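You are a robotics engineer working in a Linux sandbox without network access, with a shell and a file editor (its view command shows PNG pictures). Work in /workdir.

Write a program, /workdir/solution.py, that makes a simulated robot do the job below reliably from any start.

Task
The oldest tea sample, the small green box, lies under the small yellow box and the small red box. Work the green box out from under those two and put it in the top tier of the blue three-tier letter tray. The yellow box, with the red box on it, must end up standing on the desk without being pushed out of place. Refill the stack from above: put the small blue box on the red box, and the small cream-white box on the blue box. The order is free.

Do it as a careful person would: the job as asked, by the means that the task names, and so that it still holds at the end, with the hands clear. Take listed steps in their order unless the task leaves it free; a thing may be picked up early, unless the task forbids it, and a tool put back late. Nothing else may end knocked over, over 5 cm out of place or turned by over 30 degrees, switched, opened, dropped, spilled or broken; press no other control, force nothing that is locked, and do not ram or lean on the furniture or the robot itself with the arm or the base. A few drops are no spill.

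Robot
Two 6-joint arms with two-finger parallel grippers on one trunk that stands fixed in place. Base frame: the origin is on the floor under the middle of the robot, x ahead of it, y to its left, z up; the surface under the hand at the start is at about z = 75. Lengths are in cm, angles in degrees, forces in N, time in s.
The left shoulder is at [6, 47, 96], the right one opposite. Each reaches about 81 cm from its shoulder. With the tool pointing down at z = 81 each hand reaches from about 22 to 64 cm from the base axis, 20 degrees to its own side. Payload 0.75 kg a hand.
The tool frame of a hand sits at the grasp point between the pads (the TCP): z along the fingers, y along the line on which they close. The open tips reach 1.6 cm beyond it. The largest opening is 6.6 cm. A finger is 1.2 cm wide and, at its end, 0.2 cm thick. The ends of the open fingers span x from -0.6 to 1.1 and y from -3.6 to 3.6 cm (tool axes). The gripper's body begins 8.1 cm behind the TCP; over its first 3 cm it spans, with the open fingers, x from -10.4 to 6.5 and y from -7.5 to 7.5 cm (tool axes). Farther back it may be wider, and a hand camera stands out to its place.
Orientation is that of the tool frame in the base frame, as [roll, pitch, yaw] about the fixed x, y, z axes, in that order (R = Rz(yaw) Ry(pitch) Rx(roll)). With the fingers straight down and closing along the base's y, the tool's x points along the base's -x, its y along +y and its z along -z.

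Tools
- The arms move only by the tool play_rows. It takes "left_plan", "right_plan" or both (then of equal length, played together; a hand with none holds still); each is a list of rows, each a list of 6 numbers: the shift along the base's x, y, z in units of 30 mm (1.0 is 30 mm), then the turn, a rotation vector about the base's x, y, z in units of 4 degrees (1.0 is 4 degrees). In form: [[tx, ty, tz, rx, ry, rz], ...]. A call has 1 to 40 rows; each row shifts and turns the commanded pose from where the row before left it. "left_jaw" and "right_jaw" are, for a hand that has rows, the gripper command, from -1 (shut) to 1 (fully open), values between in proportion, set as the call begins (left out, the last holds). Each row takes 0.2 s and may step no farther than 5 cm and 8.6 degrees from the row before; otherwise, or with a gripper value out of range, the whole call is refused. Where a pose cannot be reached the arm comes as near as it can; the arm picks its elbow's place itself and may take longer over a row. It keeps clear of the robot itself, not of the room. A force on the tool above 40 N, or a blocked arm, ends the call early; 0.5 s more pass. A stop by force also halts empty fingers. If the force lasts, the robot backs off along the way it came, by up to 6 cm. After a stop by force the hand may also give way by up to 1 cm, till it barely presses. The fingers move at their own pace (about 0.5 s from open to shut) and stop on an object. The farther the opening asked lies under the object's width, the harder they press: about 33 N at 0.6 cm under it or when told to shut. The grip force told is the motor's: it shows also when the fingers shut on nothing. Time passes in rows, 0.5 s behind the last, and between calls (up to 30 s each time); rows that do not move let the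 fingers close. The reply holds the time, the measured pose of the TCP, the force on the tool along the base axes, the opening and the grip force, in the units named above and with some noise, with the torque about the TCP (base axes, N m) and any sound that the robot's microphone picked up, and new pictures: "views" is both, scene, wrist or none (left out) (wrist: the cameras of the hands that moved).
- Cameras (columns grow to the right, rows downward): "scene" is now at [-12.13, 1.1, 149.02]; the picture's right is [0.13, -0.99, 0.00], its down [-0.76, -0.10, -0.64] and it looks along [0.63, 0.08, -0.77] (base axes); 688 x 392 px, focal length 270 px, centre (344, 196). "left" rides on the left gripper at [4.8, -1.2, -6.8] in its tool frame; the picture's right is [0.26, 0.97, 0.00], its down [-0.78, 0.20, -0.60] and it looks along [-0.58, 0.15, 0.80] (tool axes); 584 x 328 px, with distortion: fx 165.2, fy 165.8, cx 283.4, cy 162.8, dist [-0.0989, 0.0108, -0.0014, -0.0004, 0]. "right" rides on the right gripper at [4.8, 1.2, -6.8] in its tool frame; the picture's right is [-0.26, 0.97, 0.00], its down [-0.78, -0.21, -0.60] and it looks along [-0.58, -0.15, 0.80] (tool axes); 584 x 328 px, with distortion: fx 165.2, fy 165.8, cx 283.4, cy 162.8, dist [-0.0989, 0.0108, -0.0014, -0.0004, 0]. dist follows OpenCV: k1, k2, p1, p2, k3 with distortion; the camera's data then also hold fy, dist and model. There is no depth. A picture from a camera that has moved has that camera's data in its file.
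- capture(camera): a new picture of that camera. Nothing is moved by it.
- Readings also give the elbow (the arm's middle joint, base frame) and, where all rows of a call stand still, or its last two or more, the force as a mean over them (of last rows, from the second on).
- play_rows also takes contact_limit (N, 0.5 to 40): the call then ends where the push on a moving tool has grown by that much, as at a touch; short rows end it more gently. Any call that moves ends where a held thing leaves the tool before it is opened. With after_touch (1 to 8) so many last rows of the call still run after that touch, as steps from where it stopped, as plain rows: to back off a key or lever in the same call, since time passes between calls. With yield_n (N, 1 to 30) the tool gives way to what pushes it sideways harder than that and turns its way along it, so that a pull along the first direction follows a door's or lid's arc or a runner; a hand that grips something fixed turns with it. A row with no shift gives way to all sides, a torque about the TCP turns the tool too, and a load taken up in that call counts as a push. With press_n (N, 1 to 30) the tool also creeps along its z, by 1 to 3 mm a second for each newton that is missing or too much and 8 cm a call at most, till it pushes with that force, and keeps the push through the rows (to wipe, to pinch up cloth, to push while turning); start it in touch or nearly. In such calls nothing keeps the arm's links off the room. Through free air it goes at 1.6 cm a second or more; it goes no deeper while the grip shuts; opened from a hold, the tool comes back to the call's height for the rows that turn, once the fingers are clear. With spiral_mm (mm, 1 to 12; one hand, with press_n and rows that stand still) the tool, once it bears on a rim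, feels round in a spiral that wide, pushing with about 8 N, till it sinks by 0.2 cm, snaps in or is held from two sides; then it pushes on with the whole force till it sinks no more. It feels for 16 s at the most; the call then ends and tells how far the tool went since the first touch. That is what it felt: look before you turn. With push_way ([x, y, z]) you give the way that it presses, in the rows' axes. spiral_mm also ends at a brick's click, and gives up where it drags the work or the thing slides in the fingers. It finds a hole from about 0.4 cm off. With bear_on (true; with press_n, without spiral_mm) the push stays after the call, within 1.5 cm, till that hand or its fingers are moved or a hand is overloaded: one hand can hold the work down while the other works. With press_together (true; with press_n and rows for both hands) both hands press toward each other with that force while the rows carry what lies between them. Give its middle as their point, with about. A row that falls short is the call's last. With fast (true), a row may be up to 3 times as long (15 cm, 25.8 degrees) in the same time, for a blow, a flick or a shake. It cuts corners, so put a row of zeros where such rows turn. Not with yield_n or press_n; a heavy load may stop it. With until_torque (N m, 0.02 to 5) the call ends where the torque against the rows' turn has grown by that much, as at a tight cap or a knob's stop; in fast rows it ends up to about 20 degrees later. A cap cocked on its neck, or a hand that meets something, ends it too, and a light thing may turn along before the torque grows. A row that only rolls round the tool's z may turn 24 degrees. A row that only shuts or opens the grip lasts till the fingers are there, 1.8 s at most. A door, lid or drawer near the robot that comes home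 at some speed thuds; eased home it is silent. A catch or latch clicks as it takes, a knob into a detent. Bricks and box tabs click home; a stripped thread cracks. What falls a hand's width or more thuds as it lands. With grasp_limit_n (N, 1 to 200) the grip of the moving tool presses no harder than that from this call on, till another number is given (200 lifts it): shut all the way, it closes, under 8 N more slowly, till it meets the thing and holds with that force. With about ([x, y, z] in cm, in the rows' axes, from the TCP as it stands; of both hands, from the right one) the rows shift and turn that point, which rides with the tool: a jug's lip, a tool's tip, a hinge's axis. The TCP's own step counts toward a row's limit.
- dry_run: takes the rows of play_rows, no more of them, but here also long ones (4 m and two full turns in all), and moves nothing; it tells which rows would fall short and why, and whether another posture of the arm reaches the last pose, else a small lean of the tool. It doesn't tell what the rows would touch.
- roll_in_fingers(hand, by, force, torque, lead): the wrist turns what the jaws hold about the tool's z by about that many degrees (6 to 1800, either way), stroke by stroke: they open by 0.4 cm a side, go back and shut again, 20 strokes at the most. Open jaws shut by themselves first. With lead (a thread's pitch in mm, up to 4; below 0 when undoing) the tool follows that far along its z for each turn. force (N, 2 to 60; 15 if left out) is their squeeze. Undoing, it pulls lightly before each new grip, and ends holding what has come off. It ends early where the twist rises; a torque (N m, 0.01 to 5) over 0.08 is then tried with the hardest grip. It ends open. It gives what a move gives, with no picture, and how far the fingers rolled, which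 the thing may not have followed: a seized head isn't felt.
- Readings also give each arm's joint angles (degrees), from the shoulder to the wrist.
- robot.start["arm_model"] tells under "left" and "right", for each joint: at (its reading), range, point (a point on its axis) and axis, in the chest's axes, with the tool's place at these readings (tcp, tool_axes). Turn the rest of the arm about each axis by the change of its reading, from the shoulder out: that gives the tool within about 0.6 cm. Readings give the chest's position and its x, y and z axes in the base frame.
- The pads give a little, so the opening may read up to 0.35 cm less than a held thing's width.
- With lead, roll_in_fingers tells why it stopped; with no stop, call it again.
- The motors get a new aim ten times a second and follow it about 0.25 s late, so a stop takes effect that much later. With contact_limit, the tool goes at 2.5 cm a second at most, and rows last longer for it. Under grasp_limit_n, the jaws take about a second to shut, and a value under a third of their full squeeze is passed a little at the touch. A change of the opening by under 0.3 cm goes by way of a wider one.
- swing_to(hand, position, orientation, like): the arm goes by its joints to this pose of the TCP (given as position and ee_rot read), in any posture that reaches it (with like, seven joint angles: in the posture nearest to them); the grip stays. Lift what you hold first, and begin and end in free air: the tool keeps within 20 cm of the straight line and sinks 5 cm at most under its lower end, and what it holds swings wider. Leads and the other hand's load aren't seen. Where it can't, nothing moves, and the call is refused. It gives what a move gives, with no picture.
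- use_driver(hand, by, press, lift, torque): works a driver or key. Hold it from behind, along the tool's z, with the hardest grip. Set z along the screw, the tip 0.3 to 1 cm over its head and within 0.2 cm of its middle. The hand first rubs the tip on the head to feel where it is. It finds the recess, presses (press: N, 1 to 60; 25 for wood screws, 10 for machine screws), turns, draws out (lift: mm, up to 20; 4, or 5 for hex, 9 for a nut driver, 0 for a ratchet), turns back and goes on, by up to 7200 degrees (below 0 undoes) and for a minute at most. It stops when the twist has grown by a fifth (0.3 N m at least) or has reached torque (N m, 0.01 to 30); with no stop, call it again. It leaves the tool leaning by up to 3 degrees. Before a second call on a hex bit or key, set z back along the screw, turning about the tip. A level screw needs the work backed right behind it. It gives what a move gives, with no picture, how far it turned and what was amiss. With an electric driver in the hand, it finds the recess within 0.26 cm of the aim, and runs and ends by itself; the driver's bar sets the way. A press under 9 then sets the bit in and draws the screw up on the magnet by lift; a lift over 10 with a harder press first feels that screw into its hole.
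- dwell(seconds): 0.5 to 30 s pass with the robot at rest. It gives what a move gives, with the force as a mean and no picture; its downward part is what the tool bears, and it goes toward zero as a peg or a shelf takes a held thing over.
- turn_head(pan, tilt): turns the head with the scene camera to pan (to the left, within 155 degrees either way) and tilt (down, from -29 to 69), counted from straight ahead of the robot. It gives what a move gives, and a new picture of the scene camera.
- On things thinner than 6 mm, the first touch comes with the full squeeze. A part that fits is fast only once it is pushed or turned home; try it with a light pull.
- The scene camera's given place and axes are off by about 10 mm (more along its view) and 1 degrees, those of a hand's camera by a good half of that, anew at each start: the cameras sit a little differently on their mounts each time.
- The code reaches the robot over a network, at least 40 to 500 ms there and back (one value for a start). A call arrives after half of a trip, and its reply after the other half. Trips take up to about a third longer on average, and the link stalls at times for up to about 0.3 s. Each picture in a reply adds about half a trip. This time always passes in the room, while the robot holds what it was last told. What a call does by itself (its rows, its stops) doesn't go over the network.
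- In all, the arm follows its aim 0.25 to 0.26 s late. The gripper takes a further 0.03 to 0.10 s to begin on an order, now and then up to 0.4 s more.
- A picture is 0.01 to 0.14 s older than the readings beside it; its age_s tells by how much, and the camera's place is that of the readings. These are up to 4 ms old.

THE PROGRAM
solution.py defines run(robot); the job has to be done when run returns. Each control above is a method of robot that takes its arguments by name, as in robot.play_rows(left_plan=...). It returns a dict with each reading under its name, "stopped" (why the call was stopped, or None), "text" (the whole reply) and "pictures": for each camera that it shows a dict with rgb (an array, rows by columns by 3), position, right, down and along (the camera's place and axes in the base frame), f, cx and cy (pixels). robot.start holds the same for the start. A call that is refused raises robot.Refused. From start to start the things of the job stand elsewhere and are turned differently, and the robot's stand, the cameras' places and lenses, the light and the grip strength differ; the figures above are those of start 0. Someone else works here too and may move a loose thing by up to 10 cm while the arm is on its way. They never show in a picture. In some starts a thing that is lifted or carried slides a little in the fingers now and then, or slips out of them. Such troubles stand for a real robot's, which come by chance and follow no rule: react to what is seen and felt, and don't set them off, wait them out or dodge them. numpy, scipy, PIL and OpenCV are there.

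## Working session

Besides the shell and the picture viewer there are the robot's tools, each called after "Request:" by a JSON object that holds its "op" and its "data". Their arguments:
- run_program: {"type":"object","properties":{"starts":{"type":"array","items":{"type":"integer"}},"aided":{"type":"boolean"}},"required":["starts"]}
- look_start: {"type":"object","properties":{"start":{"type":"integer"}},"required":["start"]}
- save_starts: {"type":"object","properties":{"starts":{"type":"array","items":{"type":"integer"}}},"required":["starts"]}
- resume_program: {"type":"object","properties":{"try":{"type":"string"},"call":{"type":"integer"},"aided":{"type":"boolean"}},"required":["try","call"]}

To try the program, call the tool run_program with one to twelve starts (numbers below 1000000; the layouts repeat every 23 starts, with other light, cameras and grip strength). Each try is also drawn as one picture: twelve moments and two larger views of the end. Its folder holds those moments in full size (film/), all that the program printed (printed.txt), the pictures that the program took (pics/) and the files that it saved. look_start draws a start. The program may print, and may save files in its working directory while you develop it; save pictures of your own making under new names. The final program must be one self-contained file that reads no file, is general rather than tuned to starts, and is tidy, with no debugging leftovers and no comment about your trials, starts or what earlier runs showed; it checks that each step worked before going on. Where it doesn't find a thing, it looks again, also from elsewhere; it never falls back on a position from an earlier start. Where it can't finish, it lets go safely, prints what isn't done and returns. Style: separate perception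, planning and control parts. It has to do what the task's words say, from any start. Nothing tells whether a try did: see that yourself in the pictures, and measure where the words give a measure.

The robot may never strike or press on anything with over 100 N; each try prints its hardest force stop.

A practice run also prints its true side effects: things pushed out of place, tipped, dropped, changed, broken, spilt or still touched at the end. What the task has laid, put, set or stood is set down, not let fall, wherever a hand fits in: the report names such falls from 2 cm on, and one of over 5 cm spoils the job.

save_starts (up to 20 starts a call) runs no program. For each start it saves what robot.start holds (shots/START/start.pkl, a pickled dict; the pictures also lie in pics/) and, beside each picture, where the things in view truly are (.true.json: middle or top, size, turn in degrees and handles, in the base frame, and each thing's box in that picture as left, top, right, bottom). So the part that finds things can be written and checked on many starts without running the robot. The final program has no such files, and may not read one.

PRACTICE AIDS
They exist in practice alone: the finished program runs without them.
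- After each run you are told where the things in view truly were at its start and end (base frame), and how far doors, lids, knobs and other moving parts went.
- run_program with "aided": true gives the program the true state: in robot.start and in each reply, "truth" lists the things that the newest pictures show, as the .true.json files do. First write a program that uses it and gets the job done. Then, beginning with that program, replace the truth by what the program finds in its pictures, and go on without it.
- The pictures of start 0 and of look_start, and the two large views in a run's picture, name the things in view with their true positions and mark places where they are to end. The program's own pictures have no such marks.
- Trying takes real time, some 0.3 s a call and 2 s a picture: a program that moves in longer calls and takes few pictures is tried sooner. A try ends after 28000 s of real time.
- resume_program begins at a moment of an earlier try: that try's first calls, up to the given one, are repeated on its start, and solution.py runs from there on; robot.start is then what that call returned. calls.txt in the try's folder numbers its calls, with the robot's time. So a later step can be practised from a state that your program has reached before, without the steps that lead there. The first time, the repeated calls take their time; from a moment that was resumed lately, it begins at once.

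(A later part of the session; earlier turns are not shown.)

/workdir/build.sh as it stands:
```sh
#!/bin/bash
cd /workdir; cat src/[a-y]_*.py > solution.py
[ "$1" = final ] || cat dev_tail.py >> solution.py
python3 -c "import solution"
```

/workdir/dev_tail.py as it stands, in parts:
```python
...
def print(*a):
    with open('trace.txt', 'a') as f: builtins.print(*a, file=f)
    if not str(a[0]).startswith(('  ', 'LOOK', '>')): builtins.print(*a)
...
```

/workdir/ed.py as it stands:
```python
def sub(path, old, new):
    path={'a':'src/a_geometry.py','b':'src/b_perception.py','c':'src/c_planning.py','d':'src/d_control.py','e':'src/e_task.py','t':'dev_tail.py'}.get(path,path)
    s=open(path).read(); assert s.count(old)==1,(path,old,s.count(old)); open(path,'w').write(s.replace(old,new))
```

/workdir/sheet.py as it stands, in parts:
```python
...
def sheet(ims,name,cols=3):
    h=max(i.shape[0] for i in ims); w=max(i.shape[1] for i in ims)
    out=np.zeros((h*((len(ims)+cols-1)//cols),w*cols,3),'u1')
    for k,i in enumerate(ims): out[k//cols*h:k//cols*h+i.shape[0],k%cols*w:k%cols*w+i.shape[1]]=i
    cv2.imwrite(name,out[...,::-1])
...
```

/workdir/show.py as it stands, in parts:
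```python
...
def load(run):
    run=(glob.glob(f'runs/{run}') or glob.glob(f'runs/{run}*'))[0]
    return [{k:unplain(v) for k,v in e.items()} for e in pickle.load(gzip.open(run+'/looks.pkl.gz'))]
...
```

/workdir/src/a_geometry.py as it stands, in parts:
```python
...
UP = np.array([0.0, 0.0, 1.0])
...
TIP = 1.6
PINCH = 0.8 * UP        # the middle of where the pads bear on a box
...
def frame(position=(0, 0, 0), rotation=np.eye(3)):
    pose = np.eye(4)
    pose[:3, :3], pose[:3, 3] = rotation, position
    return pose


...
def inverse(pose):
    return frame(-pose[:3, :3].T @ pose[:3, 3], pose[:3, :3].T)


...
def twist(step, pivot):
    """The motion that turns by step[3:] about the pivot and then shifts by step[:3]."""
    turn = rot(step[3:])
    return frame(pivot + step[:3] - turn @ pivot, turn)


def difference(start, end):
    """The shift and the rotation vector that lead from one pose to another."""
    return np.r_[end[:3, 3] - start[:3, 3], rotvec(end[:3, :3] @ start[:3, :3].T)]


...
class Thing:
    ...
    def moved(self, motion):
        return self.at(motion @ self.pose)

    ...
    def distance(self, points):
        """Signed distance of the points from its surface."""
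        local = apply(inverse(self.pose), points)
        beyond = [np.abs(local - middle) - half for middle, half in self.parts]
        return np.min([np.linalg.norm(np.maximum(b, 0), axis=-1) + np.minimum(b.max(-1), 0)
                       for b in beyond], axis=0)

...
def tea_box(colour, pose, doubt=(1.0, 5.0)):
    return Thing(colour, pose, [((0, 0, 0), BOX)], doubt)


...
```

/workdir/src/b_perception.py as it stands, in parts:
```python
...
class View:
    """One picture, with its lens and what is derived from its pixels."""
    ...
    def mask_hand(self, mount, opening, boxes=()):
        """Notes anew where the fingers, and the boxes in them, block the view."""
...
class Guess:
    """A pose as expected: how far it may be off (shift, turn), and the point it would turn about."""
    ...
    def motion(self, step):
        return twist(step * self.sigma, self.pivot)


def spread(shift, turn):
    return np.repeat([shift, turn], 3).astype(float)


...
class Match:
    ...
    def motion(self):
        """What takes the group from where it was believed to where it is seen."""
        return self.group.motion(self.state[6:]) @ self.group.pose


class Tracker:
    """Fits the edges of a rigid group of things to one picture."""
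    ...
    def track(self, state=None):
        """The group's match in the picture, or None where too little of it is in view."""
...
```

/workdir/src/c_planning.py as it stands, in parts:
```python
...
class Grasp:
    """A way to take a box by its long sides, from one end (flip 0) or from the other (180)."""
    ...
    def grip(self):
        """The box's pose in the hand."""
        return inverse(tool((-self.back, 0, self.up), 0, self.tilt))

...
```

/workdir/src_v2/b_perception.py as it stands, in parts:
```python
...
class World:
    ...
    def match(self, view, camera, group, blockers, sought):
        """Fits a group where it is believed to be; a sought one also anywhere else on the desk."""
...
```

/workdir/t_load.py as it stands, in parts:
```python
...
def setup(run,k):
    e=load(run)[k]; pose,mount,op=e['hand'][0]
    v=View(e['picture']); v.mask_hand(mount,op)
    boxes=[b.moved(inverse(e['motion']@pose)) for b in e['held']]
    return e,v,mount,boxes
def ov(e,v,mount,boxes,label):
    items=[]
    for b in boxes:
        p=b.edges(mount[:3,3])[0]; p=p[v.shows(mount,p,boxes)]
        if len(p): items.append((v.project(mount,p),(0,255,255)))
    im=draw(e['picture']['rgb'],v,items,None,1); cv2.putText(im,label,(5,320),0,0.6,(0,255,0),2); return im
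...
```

```bash
cd /workdir && cut -c1-200 runs/018_start49/trace.txt | awk '/> transfer white/{f=1} f' | head -90; cat shows.py
```

```text
> transfer white 
  #142 t291 l n13 to (32.00 31.00 107.00 az-0.0 t0.0) miss [ 0.3  -0.23  0.91] [-1.3 -0.2  0.7] F[ -1.  -1. -10.] w6.59  
  #144 t301 r n38 to (29.82 -16.83 87.45 az-164.5 t30.0) miss [-0.17 -0.05 -0.35] [-1.3  0.9 -0.3] F[-11. -11.   0.] w6.59  
> take right white Grasp(flip=180, tilt=30, back=1.5, up=0.7, lean=15.0)
  #145 t303 r n1 to (29.82 -16.83 87.45 az-164.5 t30.0) miss [-0.23 -0.13 -0.06] [-0.6  0.5  0.3] F[13. 13. -4.] w6.59  
LOOK 30 #146 [0.7  0.61 0.2  3.63 2.83 0.16] white[s1.00 n50 26.5 -18.0 15] yellow[s0.81 n20 32.6 6.1 0] cpu 0.5
  #147 t306 r n2 to (29.62 -17.20 84.36 az-165.1 t30.0) miss [ 0.03 -0.14  0.14] [ 0.3 -0.1  0.1] F[2. 2. 5.] w6.59  
LOOK 31 #148 [-0.1  -0.01  0.   -0.23 -1.02 -0.37] white[s0.98 n49 26.6 -18.0 15] cpu 0.3
  #149 t309 r n2 to (29.17 -17.36 82.14 az-165.3 t30.0) miss [ 0.1  -0.    0.04] [-0.3 -0.6 -0.2] F[3. 2. 6.] w6.59  
LOOK 32 #150 [ 0.05  0.01 -0.02 -0.08 -0.12 -0.11] white[s0.94 n47 26.7 -18.0 14] cpu 0.3
  #151 t312 r n3 to (28.90 -17.46 80.74 az-165.6 t29.6) miss [0.01 0.12 0.07] [0.1 0.  0.2] F[2. 2. 5.] w6.59  
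  #152 t313 r n3 to (28.51 -17.56 79.35 az-165.7 t29.8) miss [ 0.02 -0.04  0.16] [ 0.2 -0.1  0. ] F[3. 2. 5.] w6.59  
  #153 t315 r n3 to (28.11 -17.65 77.95 az-165.7 t30.0) miss [ 0.11  0.09 -0.02] [ 0.2 -0.3  0. ] F[3. 2. 5.] w6.59  
  #154 jaw r 0.0 -> w5.82 moved [-0.03  0.01 -0.02  0.08  0.03  0.15] F[-1. -1.  6.] 13.8
  #155 t319 r n4 to (28.19 -17.56 81.91 az-165.5 t29.7) miss [-0.02  0.09  0.02] [ 0.5 -0.1 -0.1] F[-0.  0. -9.] w5.82  
> put right 
  #157 t330 r n37 to (30.36 6.35 94.91 az1.5 t29.7) miss [0.11 0.27 0.57] [-1.   0.3  0.2] F[ 2. 14. 17.] w5.86  
   held white [  0.14  -0.01  -0.36   0.85 -39.04  -0.07]
LOOK 33 #158 [-0.43 -0.39 -0.91  3.22  2.44  0.98] tray[s1.00 n26 64.3 2.9 4] yellow[s0.69 n42 33.0 6.3 -2] cpu 0.5
> TROUBLE put the right hand can't set the white box down there
the right hand can't set the white box down there
> deliver right
> put right 
> TROUBLE put the right hand can't set the white box down there
> put right 
  #159 t338 r n16 to (36.25 -7.08 81.89 az0.1 t-9.4) miss [-0.16 -0.16  1.1 ] [ 0.7  0.4 -1.7] F[2. 3. 4.] w5.82  
  #160 t339 r n1 to (36.25 -7.08 81.89 az0.1 t-9.4) miss [ 0.05 -0.02 -0.04] [ 0.3  0.2 -0.5] F[-10. -13.   2.] w5.82  
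   held white [ 0.6   0.05  1.47 -0.05 81.93 -0.42]
LOOK 34 #161 [ 0.21  0.26  0.58  2.03  0.97 -0.28] tray[s0.95 n17 65.0 2.8 -0] yellow[s0.79 n24 32.6 6.3 -0] cpu 0.5
> lower right 
  #162 t344 r n4 to (36.45 -6.83 82.30 az-0.6 t-6.8) miss [ 0.19  0.07 -0.07] [-0.1 -0.1  0.5] F[15. 17. -5.] w5.82  
  #163 t346 r n4 to (36.38 -6.85 82.17 az-0.6 t-3.1) miss [0.   0.01 0.04] [ 0.3 -0.   0.2] F[13. 17. -5.] w5.82  
  #164 t347 r n4 to (36.31 -6.86 82.03 az-0.5 t0.7) miss [ 0.02 -0.03 -0.01] [-0.3 -0.3 -0.1] F[12. 16. -5.] w5.82  
  #165 t349 r n3 to (36.25 -6.88 81.90 az-0.4 t4.4) miss [-0.03  0.05 -0.03] [ 0.1  0.2 -0.1] F[10. 13. -6.] w5.82  
  #166 t351 r n4 to (36.18 -6.89 81.77 az-0.4 t8.1) miss [-0.1  -0.   -0.02] [-0.2  0.   0.1] F[12. 16. -6.] w5.82  
  #167 t353 r n4 to (36.11 -6.91 81.64 az-0.3 t11.9) miss [0.12 0.02 0.15] [ 0.5 -0.2  0.2] F[10. 15. -4.] w5.82  
  #168 t354 r n3 to (36.05 -6.92 81.50 az-0.3 t15.6) miss [0.08 0.16 0.32] [0.  0.1 0.1] F[10. 15. -5.] w5.82  
  #169 t356 r n4 to (35.98 -6.94 81.37 az-0.3 t19.4) miss [-0.    0.15  0.41] [ 0.4 -0.7  0.1] F[ 8. 15. -3.] w5.82  
  #170 t358 r n3 to (35.91 -6.96 81.24 az-0.2 t23.1) miss [0.16 0.17 0.52] [ 0.5 -0.  -0.2] F[1. 3. 6.] w5.82  
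  #171 t359 r n1 to (35.91 -6.96 81.24 az-0.2 t23.1) miss [0.14 0.18 0.45] [ 0.4 -0.6  0.2] F[2. 5. 9.] w5.82  
  #172 t361 r n3 to (35.84 -6.97 81.11 az-0.2 t26.8) miss [0.12 0.28 0.46] [ 0.9 -0.3  0.4] F[2. 8. 7.] w5.82  
  #173 t362 r n1 to (35.84 -6.97 81.11 az-0.2 t26.8) miss [0.08 0.14 0.43] [ 0.5 -0.2  0.1] F[-1. -3.  4.] w5.82  
  #174 t364 r n4 to (35.78 -6.99 80.97 az-0.2 t30.6) miss [-0.12  0.23  0.44] [ 0.5 -0.4 -0.1] F[-0.  2. 10.] w5.82  
  #175 t366 r n1 to (35.78 -6.99 80.97 az-0.2 t30.6) miss [-0.23  0.12  0.25] [ 0.1 -0.1  0.5] F[0. 9. 7.] w5.82  
  #176 t368 r n4 to (35.71 -7.00 80.84 az-0.2 t34.3) miss [ 0.48 -0.08  0.25] [ 0.7  0.2 -0.4] F[1. 2. 5.] w5.82  
  #177 t369 r n1 to (35.71 -7.00 80.84 az-0.2 t34.3) miss [ 0.17 -0.09  0.19] [-0.2 -0.4 -0.1] F[ 1. -3.  6.] w5.82  
  #178 t370 r n3 to (35.64 -7.02 80.71 az-0.2 t38.1) miss [-0.13  0.1   0.16] [0.3 0.4 0.1] F[2. 1. 4.] w5.82  
  #179 t372 r n4 to (35.57 -7.03 80.58 az-0.3 t41.8) miss [-0.03  0.09  0.03] [ 0.1 -0.2  0.1] F[1. 2. 5.] w5.82  
  #180 t374 r n3 to (35.51 -7.05 80.44 az-0.3 t45.6) miss [ 0.03 -0.07  0.02] [-0.   0.3 -0.2] F[2. 2. 4.] w5.82  
  #181 t376 r n4 to (35.44 -7.06 80.31 az-0.3 t49.3) miss [-0.   -0.06 -0.04] [ 0.1 -0.1  0.2] F[2. 2. 4.] w5.82  
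  #182 t378 r n4 to (35.37 -7.08 80.18 az-0.4 t53.0) miss [-0.04 -0.21 -0.17] [-0.7  0.3 -0.1] F[-1. -5.  5.] w5.82  
  #183 t379 r n4 to (35.31 -7.09 80.05 az-0.4 t56.8) miss [0.01 0.16 0.15] [ 0.5 -0.1  0.2] F[ 1. -0.  5.] w5.82  
  #184 t381 r n4 to (35.24 -7.11 79.91 az-0.5 t60.5) miss [ 0.02 -0.05  0.02] [-0.3 -0.3  0.2] F[1. 1. 4.] w5.82  
  #185 t383 r n4 to (35.24 -7.11 78.51 az-0.5 t60.5) miss [0.06 0.13 0.26] [ 0.4 -0.4 -0.2] F[ -3. -12.   9.] w5.82  
  #187 jaw r 6.6 -> w6.59 moved [-0.05 -0.08 -0.1  -0.44  0.25 -0.2 ] F[-2. -6.  4.] 0.0
  #188 t389 r n4 to (35.24 -7.11 82.41 az-0.5 t60.5) miss [-0.04  0.15 -0.2 ] [0.2 0.2 0.1] F[  4.  12. -11.] w6.59  
> transfer white 
  #189 t392 r n9 to (33.11 -7.07 87.27 az-0.0 t40.0) miss [-0.07 -0.07 -0.04] [-0.3 -0.2 -0.3] F[-1.  1. -8.] w6.59  
> take right white Grasp(flip=0, tilt=40, back=0.5, up=0.7, lean=20.0)
  #190 t393 r n1 to (33.11 -7.07 87.27 az0.0 t40.0) miss [0.03 0.01 0.11] [0. 0. 0.] F[ 4. 16. -6.] w6.59  
LOOK 35 #191 [-0.18 -0.64 -0.24 -2.58 -0.02 -2.42] tray[s0.99 n79 65.1 3.1 0] yellow[s0.96 n19 32.5 6.7 -1] white[s1.00 n49 37.5 -8.2 -5] cpu 0.5
  #192 t397 r n2 to (34.76 -7.98 84.27 az-5.3 t40.0) miss [-0.05 -0.16 -0.1 ] [-0.4  0.1  0.3] F[ -6. -11.   4.] w6.59  
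LOOK 36 #193 [ 0.04 -0.03  0.02 -0.03 -0.18 -0.1 ] tray[s1.00 n75 65.1 3.2 0] yellow[s1.00 n15 32.4 6.7 -1] white[s1.00 n49 37.6 -8.3 -6] cpu 0.5
  #194 t400 r n2 to (35.55 -8.07 82.10 az-5.7 t40.0) miss [-0.07  0.06  0.04] [ 0.2 -0.1 -0.1] F[ -6. -12.   5.] w6.59  
LOOK 37 #195 [ 0.   -0.04 -0.02  0.04 -0.11 -0.04] tray[s1.00 n61 65.1 3.2 1] yellow[s1.00 n12 32.5 6.7 -1] white[s1.00 n49 37.5 -8.3 -5] cpu 0.5
  #196 t403 r n3 to (36.01 -8.08 80.73 az-5.7 t40.1) miss [0.11 0.29 0.44] [ 0.8 -0.2  0.3] F[-4. -7.  5.] w6.59  
  #197 t404 r n1 to (36.01 -8.08 80.73 az-5.7 t40.1) miss [ 0.07  0.01 -0.08] [ 0.2  0.  -0.2] F[-2. -5.  4.] w6.59  
  #198 t406 r n3 to (36.51 -8.15 79.34 az-5.5 t40.0) miss [-0.1  -0.04  0.08] [ 0. -0.  0.] F[-4. -7.  6.] w6.59  
  #199 t408 r n3 to (37.02 -8.21 77.95 az-5.3 t40.0) miss [0.09 0.1  0.22] [-0.1 -0.1 -0.1] F[-5. -9.  6.] w6.59  
  #200 t409 r n1 to (37.02 -8.21 77.95 az-5.3 t40.0) miss [0.1  0.09 0.1 ] [ 0.5 -0.3 -0.2] F[1. 3. 5.] w6.59  
  #201 jaw r 0.0 -> w5.82 moved [-0.02  0.   -0.04 -0.22  0.1   0.2 ] F[0. 2. 5.] 14.3
  #202 t414 r n4 to (37.11 -8.12 82.01 az-5.4 t40.1) miss [-0.03  0.11 -0.2 ] [0.1 0.3 0.1] F[ 2.  5. -9.] w5.82  
> put right 
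  #203 t417 r n11 to (31.35 7.04 95.01 az0.5 t40.1) miss [ 0.11 -0.04 -0.57] [-0.9  0.1 -0.3] F[1. 3. 6.] w5.82  
   held white [  0.52  -0.15  -0.19  -1.02 -20.2    0.53]
LOOK 38 #204 [-0.54  0.57 -0.17 -0.01  0.81  0.7 ] tray[s0.90 n26 64.9 3.2 1] yellow[s0.92 n12 32.7 6.6 -1] cpu 0.2
  #205 t422 r n7 to (32.36 7.14 95.10 az16.3 t19.9) miss [-0.2   0.21  0.08] [ 0.5  0.2 -0.3] F[-10. -27.  -6.] w5.82  
   held white [-0.08  0.11  0.71  1.06 18.68 -0.26]
LOOK 39 #206 [-0.01  0.16  0.23  1.52 -0.21  0.37] tray[s1.00 n50 64.8 2.9 1] yellow[s0.81 n20 32.7 6.6 -0] cpu 0.3
> lower right 
  #207 t426 r n3 to (32.09 7.43 95.10 az14.2 t23.0) miss [ 0.15 -0.16 -0.24] [-0.6  0.5  0.1] F[12. 32.  3.] w5.82  
  #208 t428 r n4 to (32.02 7.34 94.79 az12.1 t25.6) miss [ 0.09 -0.05 -0.07] [ 0.1 -0.2 -0. ] F[10. 28.  2.] w5.82  
  #209 t429 r n3 to (31.95 7.25 94.47 az9.9 t28.2) miss [-0.04 -0.09 -0.09] [-0.3 -0.   0.2] F[ 9. 28.  1.] w5.82  
  #210 t431 r n3 to (31.88 7.17 94.15 az7.7 t30.8) miss [-0.06 -0.14 -0.41] [-0.2 -0.   0. ] F[2. 6. 5.] w5.82  
  #211 t433 r n3 to (31.81 7.08 93.84 az5.6 t33.4) miss [0.05 0.24 0.25] [ 0.3 -0.1  0.2] F[ -4. -15.  -0.] w5.82  
  #212 t435 r n3 to (31.74 6.99 93.52 az3.4 t36.0) miss [0.01 0.06 0.06] [-0.1 -0.   0. ] F[1. 2. 4.] w5.82  
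  #213 t436 r n3 to (31.67 6.90 93.20 az1.3 t38.6) miss [ 0.06 -0.01 -0.19] [-0.1 -0.2  0. ] F[1. 1. 4.] w5.82  
  #214 t438 r n4 to (31.67 6.90 91.80 az1.3 t38.6) miss [-0.05 -0.06  0.48] [ 0.4 -0.6 -0.4] F[ 2. 10.  9.] w5.82  
  #216 jaw r 6.6 -> w6.59 moved [-0.2  -0.12 -0.4  -0.79  0.92  0.11] F[ -5. -19.  -0.] 0.1
  #217 t443 r n4 to (31.67 6.90 95.70 az1.3 t38.6) miss [0.12 0.13 0.06] [ 0.  -0.3  0.1] F[ 1.  4. -6.] w6.59  
from show import *
ims=[]
for a in sys.argv[1:]:
    run,ks=a.split(':'); L=load(run)
    for k in map(int,ks.split(',')): ims.append(overlay(L[k],L[k]['after'],L[k]['motion'],L[k]['seen'],f'{run[4:]} {k} #{L[k]["n"]}'))
sheet(ims,'view/s.png',3 if len(ims)>4 else 2)
```

```bash
cd /workdir && python3 shows.py 018_start49:32,33,34,37,38,39
```

```text
(no output)
```

View /workdir/view/s.png

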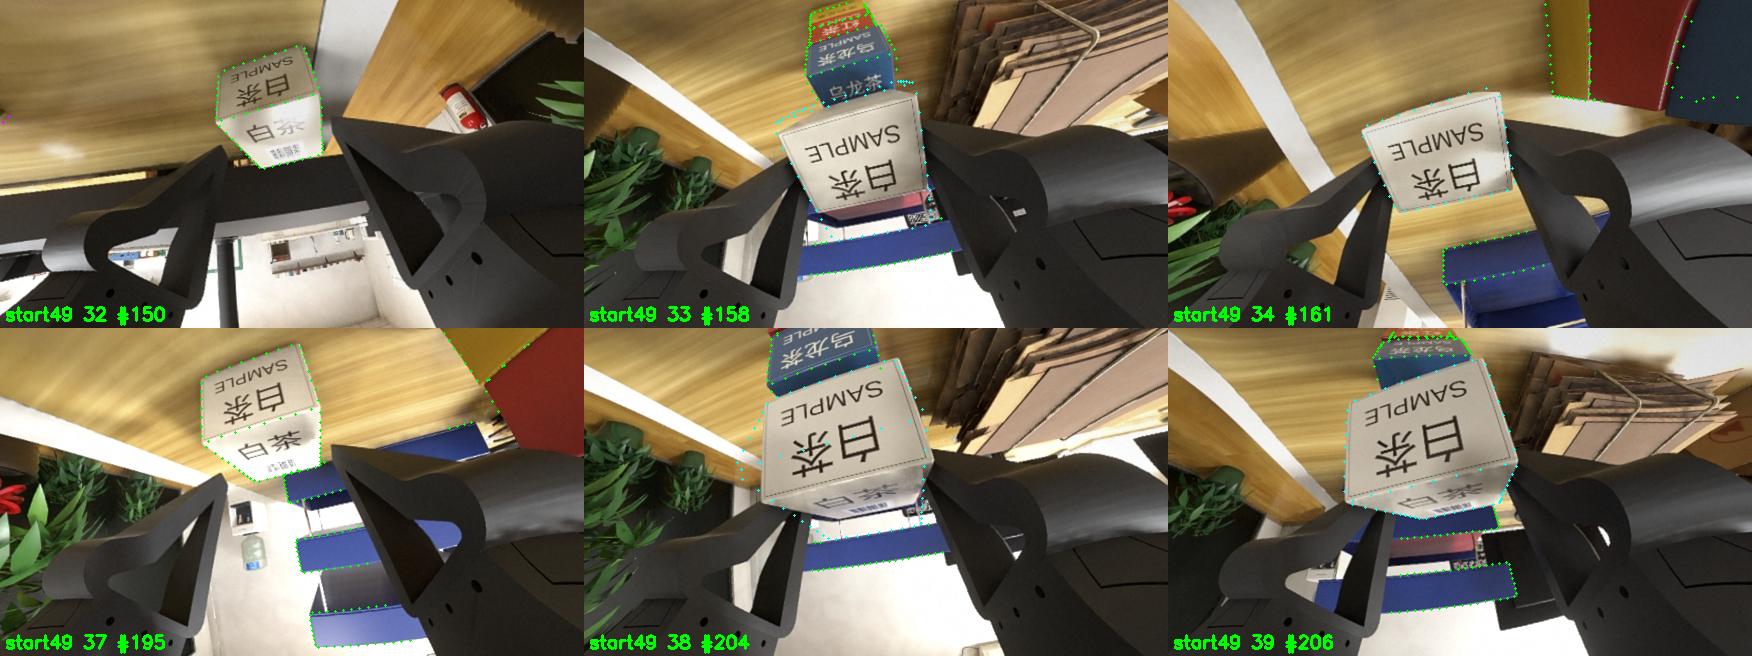

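```bash
cd /workdir && cat > t_tmp.py <<'E'
from t_load import *
def cands(v,mount,boxes):
    camera = Guess(mount, spread(0.03, 0.15), mount[:3, 3])
    tries = [(0, 1, np.zeros(12)), (0, 1, None), (0, 2.5, None), (0, 2.5, None)]
    for swing, width, state in tries + [(swing, 1.5, None) for swing in (-20, 20, -40, 40, -60, 60, -80, 80)]:
        sigma = np.array([0.4 * width, 0.1, 0.4 * width, 1, 5 * width, 1])
        slide = Guess(twist(np.r_[0, 0, 0, 0, swing, 0], PINCH), sigma, PINCH)
        m=Tracker(v, camera, [box.moved(slide.pose) for box in boxes], slide).track(state)
        if m:
            o=[b.moved(m.motion) for b in boxes]
            d=difference(frame(PINCH),m.motion@frame(PINCH))
            print(swing,width,'s%.2f n%.0f sur%.1f good%d merit%.1f w%.1f'%(m.support,m.seen,m.surprise,m.good,m.merit,m.weights.sum()),d.round(1))
for k,g in ((33,Grasp(180,30,1.5,.7,15)),(38,Grasp(0,40,.5,.7,20))):
    e,v,mount,boxes=setup('018_start49',k)
    print(k); cands(v,mount,[tea_box('white',g.grip())])
    cv2.imwrite(f'view/w{k}.png',cv2.resize(np.hstack([e['picture']['rgb'][:260,140:400,::-1],np.dstack([v.colours['white'][:260,140:400]*255]*3).astype('u1')]),None,fx=1.7,fy=1.7))
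cv2.imwrite('view/s.png',np.hstack([cv2.imread(f'view/w{k}.png') for k in (33,38)]))
E
python3 t_tmp.py
```

```text
33
0 1 s0.53 n20 sur1.2 good0 merit5.5 w15.3 [-0.1 -0.1  0.3 -0.   0.8 -0.7]
0 1 s0.65 n21 sur2.7 good1 merit7.9 w23.1 [-0.8 -0.2 -0.1  0.9 -1.9 -0.1]
0 2.5 s0.91 n20 sur3.2 good1 merit14.4 w28.6 [ -0.3   0.    0.5   1.1 -36.4  -0.2]
0 2.5 s0.91 n20 sur3.2 good1 merit14.4 w28.6 [ -0.3   0.    0.5   1.1 -36.4  -0.2]
-20 1.5 s0.81 n17 sur3.0 good1 merit9.7 w27.8 [ -0.3  -0.1   0.6   0.9 -37.8  -0.3]
20 1.5 s0.75 n21 sur2.2 good1 merit11.0 w15.5 [-0.1  0.   0.4  0.5 34.5 -0.2]
-40 1.5 s1.00 n19 sur1.1 good1 merit18.7 w19.8 [  0.2  -0.    0.4   0.8 -39.3  -0.1]
40 1.5 s0.80 n23 sur1.0 good1 merit14.5 w16.2 [-0.   0.   0.5  0.4 37.3 -0.4]
-60 1.5 s1.00 n19 sur2.9 good1 merit16.7 w20.0 [  0.2  -0.    0.4   0.8 -39.4  -0. ]
60 1.5 s1.00 n17 sur2.0 good1 merit16.0 w21.2 [ 0.  -0.   0.7  0.4 49.9  0.7]
-80 1.5 s0.76 n16 sur3.1 good1 merit8.1 w13.6 [ -1.1  -0.    1.3   0.7 -85.9  -0.9]
80 1.5 s1.00 n17 sur4.3 good1 merit13.2 w21.2 [ 0.  -0.   0.7  0.4 49.9  0.7]
38
0 1 s0.79 n16 sur0.3 good1 merit10.3 w15.6 [ 0.  -0.  -0.1 -0.1 -0.4  0. ]
0 1 s0.69 n28 sur4.0 good1 merit10.7 w25.3 [  0.6  -0.1  -0.5  -1.4 -14.8   0.3]
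0 2.5 s0.75 n33 sur2.6 good1 merit16.8 w26.3 [  0.6  -0.2  -0.3  -0.6 -18.5   0.4]
0 2.5 s0.75 n33 sur2.6 good1 merit16.8 w26.3 [  0.6  -0.2  -0.3  -0.6 -18.5   0.4]
-20 1.5 s0.75 n33 sur2.3 good1 merit17.2 w26.5 [  0.6  -0.2  -0.3  -0.6 -18.5   0.4]
20 1.5 s0.97 n32 sur3.1 good1 merit26.5 w32.4 [ 0.5 -0.   0.5 -0.2 -1.2  0. ]
-40 1.5 s0.68 n25 sur2.6 good1 merit10.6 w23.8 [  0.8  -0.1  -0.   -0.4 -25.3   0.5]
40 1.5 s0.63 n19 sur3.7 good1 merit6.3 w12.2 [ 1.2 -0.   1.3  0.5 24.2  0.2]
-60 1.5 s0.81 n21 sur2.7 good1 merit12.3 w16.3 [  0.8   0.1   0.9  -0.7 -50.6   0.7]
60 1.5 s0.66 n25 sur3.1 good1 merit9.4 w22.0 [ 1.6  0.   0.2 -0.8 68.8 -0.2]
-80 1.5 s0.74 n22 sur4.2 good1 merit9.6 w26.4 [  1.3   0.2   0.2  -0.4 -99.2   1.2]
80 1.5 s0.64 n25 sur3.2 good1 merit8.8 w22.4 [ 1.6  0.   0.2 -0.7 68.8 -0. ]
```

View /workdir/view/s.png

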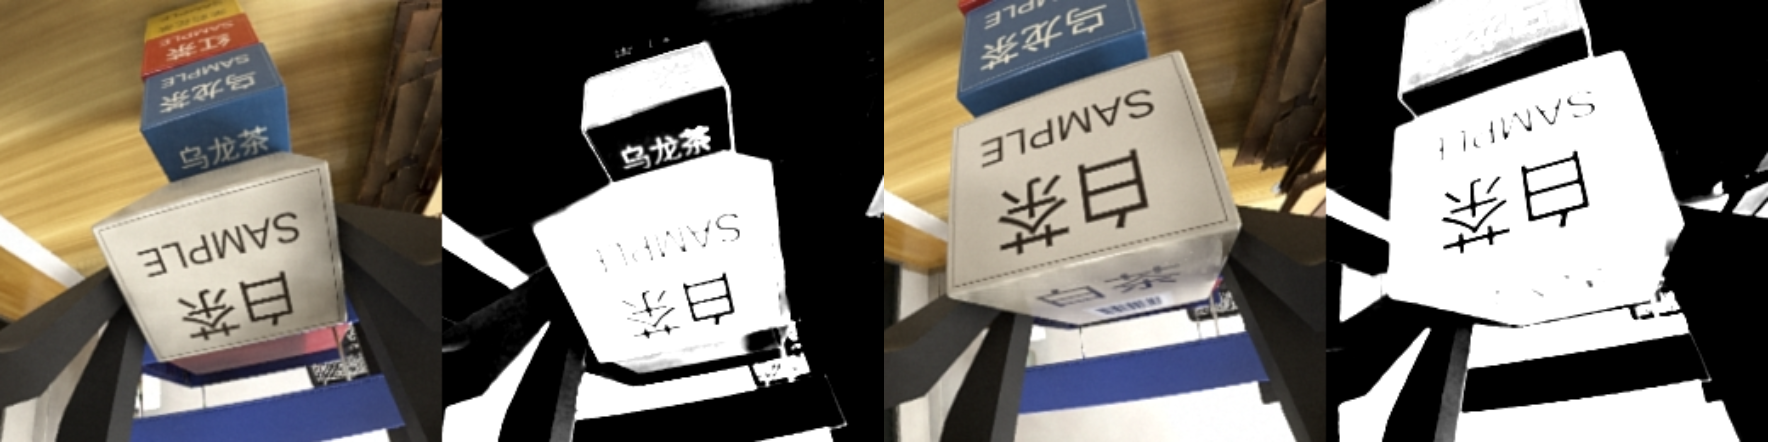

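```bash
cd /workdir && python3 - <<'E'
from ed import sub
sub('b','''    missing: tuple = ()     # colours''','''    traced: float = 0.0     # share of all edges in view, inner ones too, that lie on edges of the picture
    missing: tuple = ()     # colours''')
sub('b','''        match.seen = lengths @ good
''','''        match.seen = lengths @ good
        match.traced = density @ sharp / density.sum()
''')
E
./build.sh; sed -i "s/w%.1f'%(m.support,m.seen,m.surprise,m.good,m.merit,m.weights.sum())/tr%.2f'%(m.support,m.seen,m.surprise,m.good,m.merit,m.traced)/" t_tmp.py; python3 t_tmp.py; cat t_load2.py
```

```text
33
0 1 s0.53 n20 sur1.2 good0 merit5.5 tr0.55 [-0.1 -0.1  0.3 -0.   0.8 -0.7]
0 1 s0.65 n21 sur2.7 good1 merit7.9 tr0.67 [-0.8 -0.2 -0.1  0.9 -1.9 -0.1]
0 2.5 s0.91 n20 sur3.2 good1 merit14.4 tr0.85 [ -0.3   0.    0.5   1.1 -36.4  -0.2]
0 2.5 s0.91 n20 sur3.2 good1 merit14.4 tr0.85 [ -0.3   0.    0.5   1.1 -36.4  -0.2]
-20 1.5 s0.81 n17 sur3.0 good1 merit9.7 tr0.85 [ -0.3  -0.1   0.6   0.9 -37.8  -0.3]
20 1.5 s0.75 n21 sur2.2 good1 merit11.0 tr0.89 [-0.1  0.   0.4  0.5 34.5 -0.2]
-40 1.5 s1.00 n19 sur1.1 good1 merit18.7 tr0.87 [  0.2  -0.    0.4   0.8 -39.3  -0.1]
40 1.5 s0.80 n23 sur1.0 good1 merit14.5 tr0.93 [-0.   0.   0.5  0.4 37.3 -0.4]
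-60 1.5 s1.00 n19 sur2.9 good1 merit16.7 tr0.87 [  0.2  -0.    0.4   0.8 -39.4  -0. ]
60 1.5 s1.00 n17 sur2.0 good1 merit16.0 tr1.00 [ 0.  -0.   0.7  0.4 49.9  0.7]
-80 1.5 s0.76 n16 sur3.1 good1 merit8.1 tr0.71 [ -1.1  -0.    1.3   0.7 -85.9  -0.9]
80 1.5 s1.00 n17 sur4.3 good1 merit13.2 tr1.00 [ 0.  -0.   0.7  0.4 49.9  0.7]
38
0 1 s0.79 n16 sur0.3 good1 merit10.3 tr0.50 [ 0.  -0.  -0.1 -0.1 -0.4  0. ]
0 1 s0.69 n28 sur4.0 good1 merit10.7 tr0.66 [  0.6  -0.1  -0.5  -1.4 -14.8   0.3]
0 2.5 s0.75 n33 sur2.6 good1 merit16.8 tr0.80 [  0.6  -0.2  -0.3  -0.6 -18.5   0.4]
0 2.5 s0.75 n33 sur2.6 good1 merit16.8 tr0.80 [  0.6  -0.2  -0.3  -0.6 -18.5   0.4]
-20 1.5 s0.75 n33 sur2.3 good1 merit17.2 tr0.80 [  0.6  -0.2  -0.3  -0.6 -18.5   0.4]
20 1.5 s0.97 n32 sur3.1 good1 merit26.5 tr0.90 [ 0.5 -0.   0.5 -0.2 -1.2  0. ]
-40 1.5 s0.68 n25 sur2.6 good1 merit10.6 tr0.65 [  0.8  -0.1  -0.   -0.4 -25.3   0.5]
40 1.5 s0.63 n19 sur3.7 good1 merit6.3 tr0.67 [ 1.2 -0.   1.3  0.5 24.2  0.2]
-60 1.5 s0.81 n21 sur2.7 good1 merit12.3 tr0.72 [  0.8   0.1   0.9  -0.7 -50.6   0.7]
60 1.5 s0.66 n25 sur3.1 good1 merit9.4 tr0.64 [ 1.6  0.   0.2 -0.8 68.8 -0.2]
-80 1.5 s0.74 n22 sur4.2 good1 merit9.6 tr0.75 [  1.3   0.2   0.2  -0.4 -99.2   1.2]
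80 1.5 s0.64 n25 sur3.2 good1 merit8.8 tr0.63 [ 1.6  0.   0.2 -0.7 68.8 -0. ]
# replay the load refits of runs: each starts from the pose found in the look before (or the logged one)
from t_load import *
import os
from multiprocessing import Pool
def one(run):
    out=[]; L=load(run)
    for k,e in enumerate(L):
        if not e['held']: continue
        pose,mount,op=e['hand'][0]; v=View(e['picture']); v.mask_hand(mount,op)
        boxes=[b.moved(inverse(e['motion']@pose)) for b in e['held']]
        o=refit_load(v,mount,boxes)
        if o is boxes: out.append(f'{k} {boxes[0].colour} None'); continue
        d=difference(boxes[0].pose,o[0].pose)
        if np.linalg.norm(d[:3])>0.3 or abs(d[4])>3: out.append(f'{k} {boxes[0].colour} {d.round(1)}')
    return run+' '+' | '.join(out)
if __name__=='__main__':
    runs=[os.path.basename(r) for a in sys.argv[1:] for r in sorted(glob.glob('runs/'+a))]
    with Pool(2) as p:
        for r in p.imap(one,runs): print(r)
```

```bash
cd /workdir && cat > t_pool.py <<'E'
# pools of candidate load fits for all logged looks with a load
from t_load import *
import os
from multiprocessing import Pool
def one(run):
    out=[]
    try: L=load(run)
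    except Exception as x: return out
    last=None
    for k,e in enumerate(L):
        if not e.get('held') or not e.get('hand'): last=None; continue
        if last==e['held'][0].colour and k%2 and not (run,k) in (('018_start49',33),('017_start51',13)): continue
        last=e['held'][0].colour
        pose,mount,op=e['hand'][0]; v=View(e['picture']); v.mask_hand(mount,op)
        boxes=[b.moved(inverse(e['motion']@pose)) for b in e['held']]
        camera = Guess(mount, spread(0.03, 0.15), mount[:3, 3]); C=[]
        for swing, width, state in [(0,1,np.zeros(12)),(0,1,None),(0,2.5,None)] + [(swing, 1.5, None) for swing in (-20, 20, -40, 40, -60, 60, -80, 80)]:
            sigma = np.array([0.4 * width, 0.1, 0.4 * width, 1, 5 * width, 1])
            slide = Guess(twist(np.r_[0, 0, 0, 0, swing, 0], PINCH), sigma, PINCH)
            m=Tracker(v, camera, [box.moved(slide.pose) for box in boxes], slide).track(state)
            if m:
                d=difference(frame(PINCH),m.motion@frame(PINCH))
                C.append((m.support,m.traced,m.seen,m.surprise,len(m.missing),*d[[0,2,4]],-boxes[0].moved(m.motion).distance(TIP*UP)))
        out.append((run,k,last,np.array(C)))
    return out
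if __name__=='__main__':
    runs=[os.path.basename(r) for a in sys.argv[1:] for r in sorted(glob.glob('runs/'+a))]
    with Pool(2) as p: R=sum(p.map(one,runs),[])
    pickle.dump(R,open('pool.pkl','wb')); print(len(R))
E
time python3 t_pool.py '015*' '016*' '017*' '018*'
```

```text
181
real	1m42.214s
user	3m16.335s
sys	0m0.734s
```

```bash
cd /workdir && cat > t_pool2.py <<'E'
import pickle,numpy as np
np.set_printoptions(precision=2,suppress=True,linewidth=200)
R=pickle.load(open('pool.pkl','rb'))
rules={'merit':lambda C:C[:,0]**2*C[:,2],'s*t^2':lambda C:C[:,0]*C[:,1]**2,'s*t':lambda C:C[:,0]*C[:,1],'s*t^2*sqrt(n)':lambda C:C[:,0]*C[:,1]**2*C[:,2]**.5,'s*t^2*n^.25':lambda C:C[:,0]*C[:,1]**2*C[:,2]**.25,'s*t^2*n':lambda C:C[:,0]*C[:,1]**2*C[:,2]}
for nm,f in rules.items():
    bad=[];marg=[]
    for run,k,c,C in R:
        near=(np.hypot(C[:,5],C[:,6])<0.5)&(abs(C[:,7])<6); s=f(C)*(C[:,2]>9)
        if not near.any(): bad.append(f'{run[2:3]}/{run[9:]}:{k}{c[0]}!'); continue
        if (~near).any():
            r=s[~near].max()/max(s[near].max(),1e-6); marg.append(r)
            if r>1: bad.append(f'{run[2:3]}/{run[9:]}:{k}{c[0]}({r:.2f},{C[~near][s[~near].argmax(),7]:.0f})')
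    print(nm,np.percentile(marg,[50,90,95]),*bad)
for c in ('yellow','green','blue','white'):
    T=np.array([C[0,:3] for run,k,cc,C in R if cc==c]); print(c,len(T),*[np.percentile(T[:,i],[3,10,50]) for i in range(3)])
E
python3 t_pool2.py
```

```text
merit [0.5  1.21 5.5 ] 5/24:14g(1.01,7) 5/38:13g(1.01,-94) 6/39:6y(1.65,0) 6/41:13g(1.28,7) 6/41:14g(1.06,8) 6/41:32w(1.21,-11) 6/44:6y(15751479.29,1) 6/44:12y(12800000.00,2) 6/44:17y(13062445.45,2) 6/44:18y(12800000.00,-0) 6/44:24g(1.45,6) 7/44:11y(1.17,-89) 7/44:14g(1.27,6) 7/46:12g(1.14,7) 7/46:25w(1.05,-14) 7/46:26w(1.15,-9) 7/51:13g(1.18,-10) 7/51:14g(1.14,-38) 7/51:16g(1.40,-7) 7/51:18g(1.27,-8) 7/51:23g(5.72,-89) 7/51:37g(5.50,-90) 7/51:38g(23.35,86) 7/51:40g(58.54,88) 7/51:42g(5.72,-86) 7/51:47g(5.67,-90) 8/51:12g(1.39,9) 8/51:14g(1.65,7)
s*t^2 [0.49 1.07 9.78] 6/39:6y(1.15,0) 6/41:32w(1.10,6) 6/44:6y(726430.86,2) 6/44:12y(726441.31,2) 6/44:17y(708604.42,2) 6/44:18y(623553.62,0) 6/44:24g(1.00,6) 7/46:12g(1.14,7) 7/51:12g(1.11,27) 7/51:13g(1.09,-10) 7/51:14g(1.63,-38) 7/51:23g(11.26,-89) 7/51:37g(10.97,-90) 7/51:38g(14.86,-54) 7/51:40g(48.62,88) 7/51:42g(9.78,-86) 7/51:47g(10.12,-90) 8/49:38w(1.07,40) 8/51:12g(1.09,9) 8/51:14g(1.09,7)
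s*t [0.63 1.01 4.41] 6/39:6y(1.16,0) 6/41:32w(1.09,6) 6/44:6y(762328.46,2) 6/44:12y(762333.95,2) 6/44:17y(752916.69,2) 6/44:18y(688404.50,0) 6/44:24g(1.00,6) 7/46:12g(1.07,7) 7/51:12g(1.01,27) 7/51:13g(1.09,-10) 7/51:14g(1.43,-38) 7/51:23g(4.59,-89) 7/51:37g(4.74,-90) 7/51:38g(6.24,86) 7/51:40g(14.29,88) 7/51:42g(4.41,-86) 7/51:47g(4.56,-90) 8/49:38w(1.04,-32) 8/51:12g(1.07,9) 8/51:14g(1.07,7)
s*t^2*sqrt(n) [ 0.4   1.09 11.72] 6/39:6y(1.26,0) 6/41:13g(1.13,7) 6/41:32w(1.01,6) 6/44:6y(3248697.56,2) 6/44:12y(3248744.31,2) 6/44:17y(3168975.31,2) 6/44:18y(2718007.24,0) 6/44:24g(1.20,6) 7/44:14g(1.13,6) 7/46:12g(1.21,7) 7/51:13g(1.09,-10) 7/51:14g(1.54,-38) 7/51:23g(14.41,-89) 7/51:37g(12.57,-90) 7/51:38g(22.90,86) 7/51:40g(88.57,88) 7/51:42g(11.79,-86) 7/51:47g(11.72,-90) 8/51:12g(1.23,9) 8/51:14g(1.34,7)
s*t^2*n^.25 [ 0.43  1.06 10.74] 6/39:6y(1.20,0) 6/41:13g(1.06,7) 6/41:32w(1.05,6) 6/44:6y(1536214.23,2) 6/44:12y(1536236.34,2) 6/44:17y(1498515.91,2) 6/44:18y(1301853.78,0) 6/44:24g(1.10,6) 7/44:14g(1.06,6) 7/46:12g(1.17,7) 7/51:13g(1.09,-10) 7/51:14g(1.58,-38) 7/51:23g(12.74,-89) 7/51:37g(11.74,-90) 7/51:38g(17.63,86) 7/51:40g(65.62,88) 7/51:42g(10.74,-86) 7/51:47g(10.89,-90) 8/51:12g(1.16,9) 8/51:14g(1.21,7)
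s*t^2*n [ 0.34  1.08 13.57] 6/39:6y(1.42,0) 6/41:13g(1.28,7) 6/41:14g(1.01,8) 6/41:32w(1.05,-11) 6/44:6y(14528617.18,2) 6/44:12y(14528826.24,2) 6/44:17y(14172088.44,2) 6/44:18y(11847518.87,0) 6/44:24g(1.45,6) 7/44:14g(1.27,6) 7/46:12g(1.30,7) 7/51:13g(1.08,-10) 7/51:14g(1.46,-38) 7/51:23g(18.43,-89) 7/51:37g(14.42,-90) 7/51:38g(38.64,86) 7/51:40g(161.36,88) 7/51:42g(14.20,-86) 7/51:47g(13.57,-90) 8/51:12g(1.38,9) 8/51:14g(1.64,7)
yellow 46 [0.07 0.79 1.  ] [0.6  0.96 1.  ] [ 1. 12. 25.]
green 63 [0.44 0.54 1.  ] [0.39 0.5  0.97] [13.02 18.14 22.  ]
blue 38 [0.89 0.93 0.99] [0.82 0.86 0.94] [21.11 22.   36.49]
white 34 [0.88 0.91 0.99] [0.74 0.81 0.96] [19.99 24.9  33.05]
```

```bash
cd /workdir && cat > t_tmp.py <<'E'
from t_load import *
R=pickle.load(open('pool.pkl','rb')); ims=[]
for run,k,c,C in R:
    if (run,k) in (('018_start51',12),('017_start46',12),('016_start41',13),('016_start41',32)):
        print(run,k); print(C[np.argsort(-C[:,0]*C[:,1]**2*C[:,2]**.25)[:3]]); print(C[0])
        e,v,mount,boxes=setup(run,k)
        b=C[np.argmax(C[:,0]*C[:,1]**2*C[:,2]**.25)]
        M=twist(np.r_[b[5],0,b[6],0,b[7],0],PINCH)
        for bb,l in ((boxes,'log'),([x.moved(M) for x in boxes],'new')):
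            im=ov(e,v,mount,bb,'')[:200,160:380]; im=cv2.resize(im,None,fx=2,fy=2); cv2.putText(im,f'{run[2:]} {k} {l}',(5,390),0,0.6,(0,255,0),2); ims.append(im)
sheet(ims,'view/s.png',4)
E
python3 t_tmp.py
```

```text
016_start41 13
[[ 1.    1.   23.    1.8   0.   -0.05  0.3   7.09  1.44]
 [ 1.    1.   18.    0.35  0.   -0.   -0.    0.06  1.64]
 [ 1.    1.   18.    0.31  0.   -0.   -0.    0.06  1.64]]
[ 1.    1.   18.    0.35  0.   -0.   -0.    0.06  1.64]
016_start41 32
[[ 1.    0.81 22.    1.88  0.    0.01  0.1   6.24  1.76]
 [ 1.    0.81 22.    4.51  0.    0.01  0.11  6.28  1.76]
 [ 0.93  0.8  25.94  0.09  0.    0.    0.   -0.06  1.9 ]]
[ 0.93  0.8  25.94  0.09  0.    0.    0.   -0.06  1.9 ]
017_start46 12
[[ 1.    1.   24.    4.47  0.   -0.06  0.38  6.86  1.25]
 [ 1.    0.94 21.    0.03  0.   -0.    0.   -0.    1.48]
 [ 1.    0.94 21.    0.52  0.   -0.01  0.03  0.69  1.47]]
[ 1.    0.94 21.    0.03  0.   -0.    0.   -0.    1.48]
018_start51 12
[[ 1.    1.   24.    1.64  0.   -0.02  0.47  9.31  1.47]
 [ 0.95  0.98 19.    0.22  0.    0.   -0.   -0.04  1.8 ]
 [ 0.95  0.98 19.    0.21  0.    0.   -0.   -0.03  1.8 ]]
[ 0.95  0.98 19.    0.22  0.    0.   -0.   -0.04  1.8 ]
```

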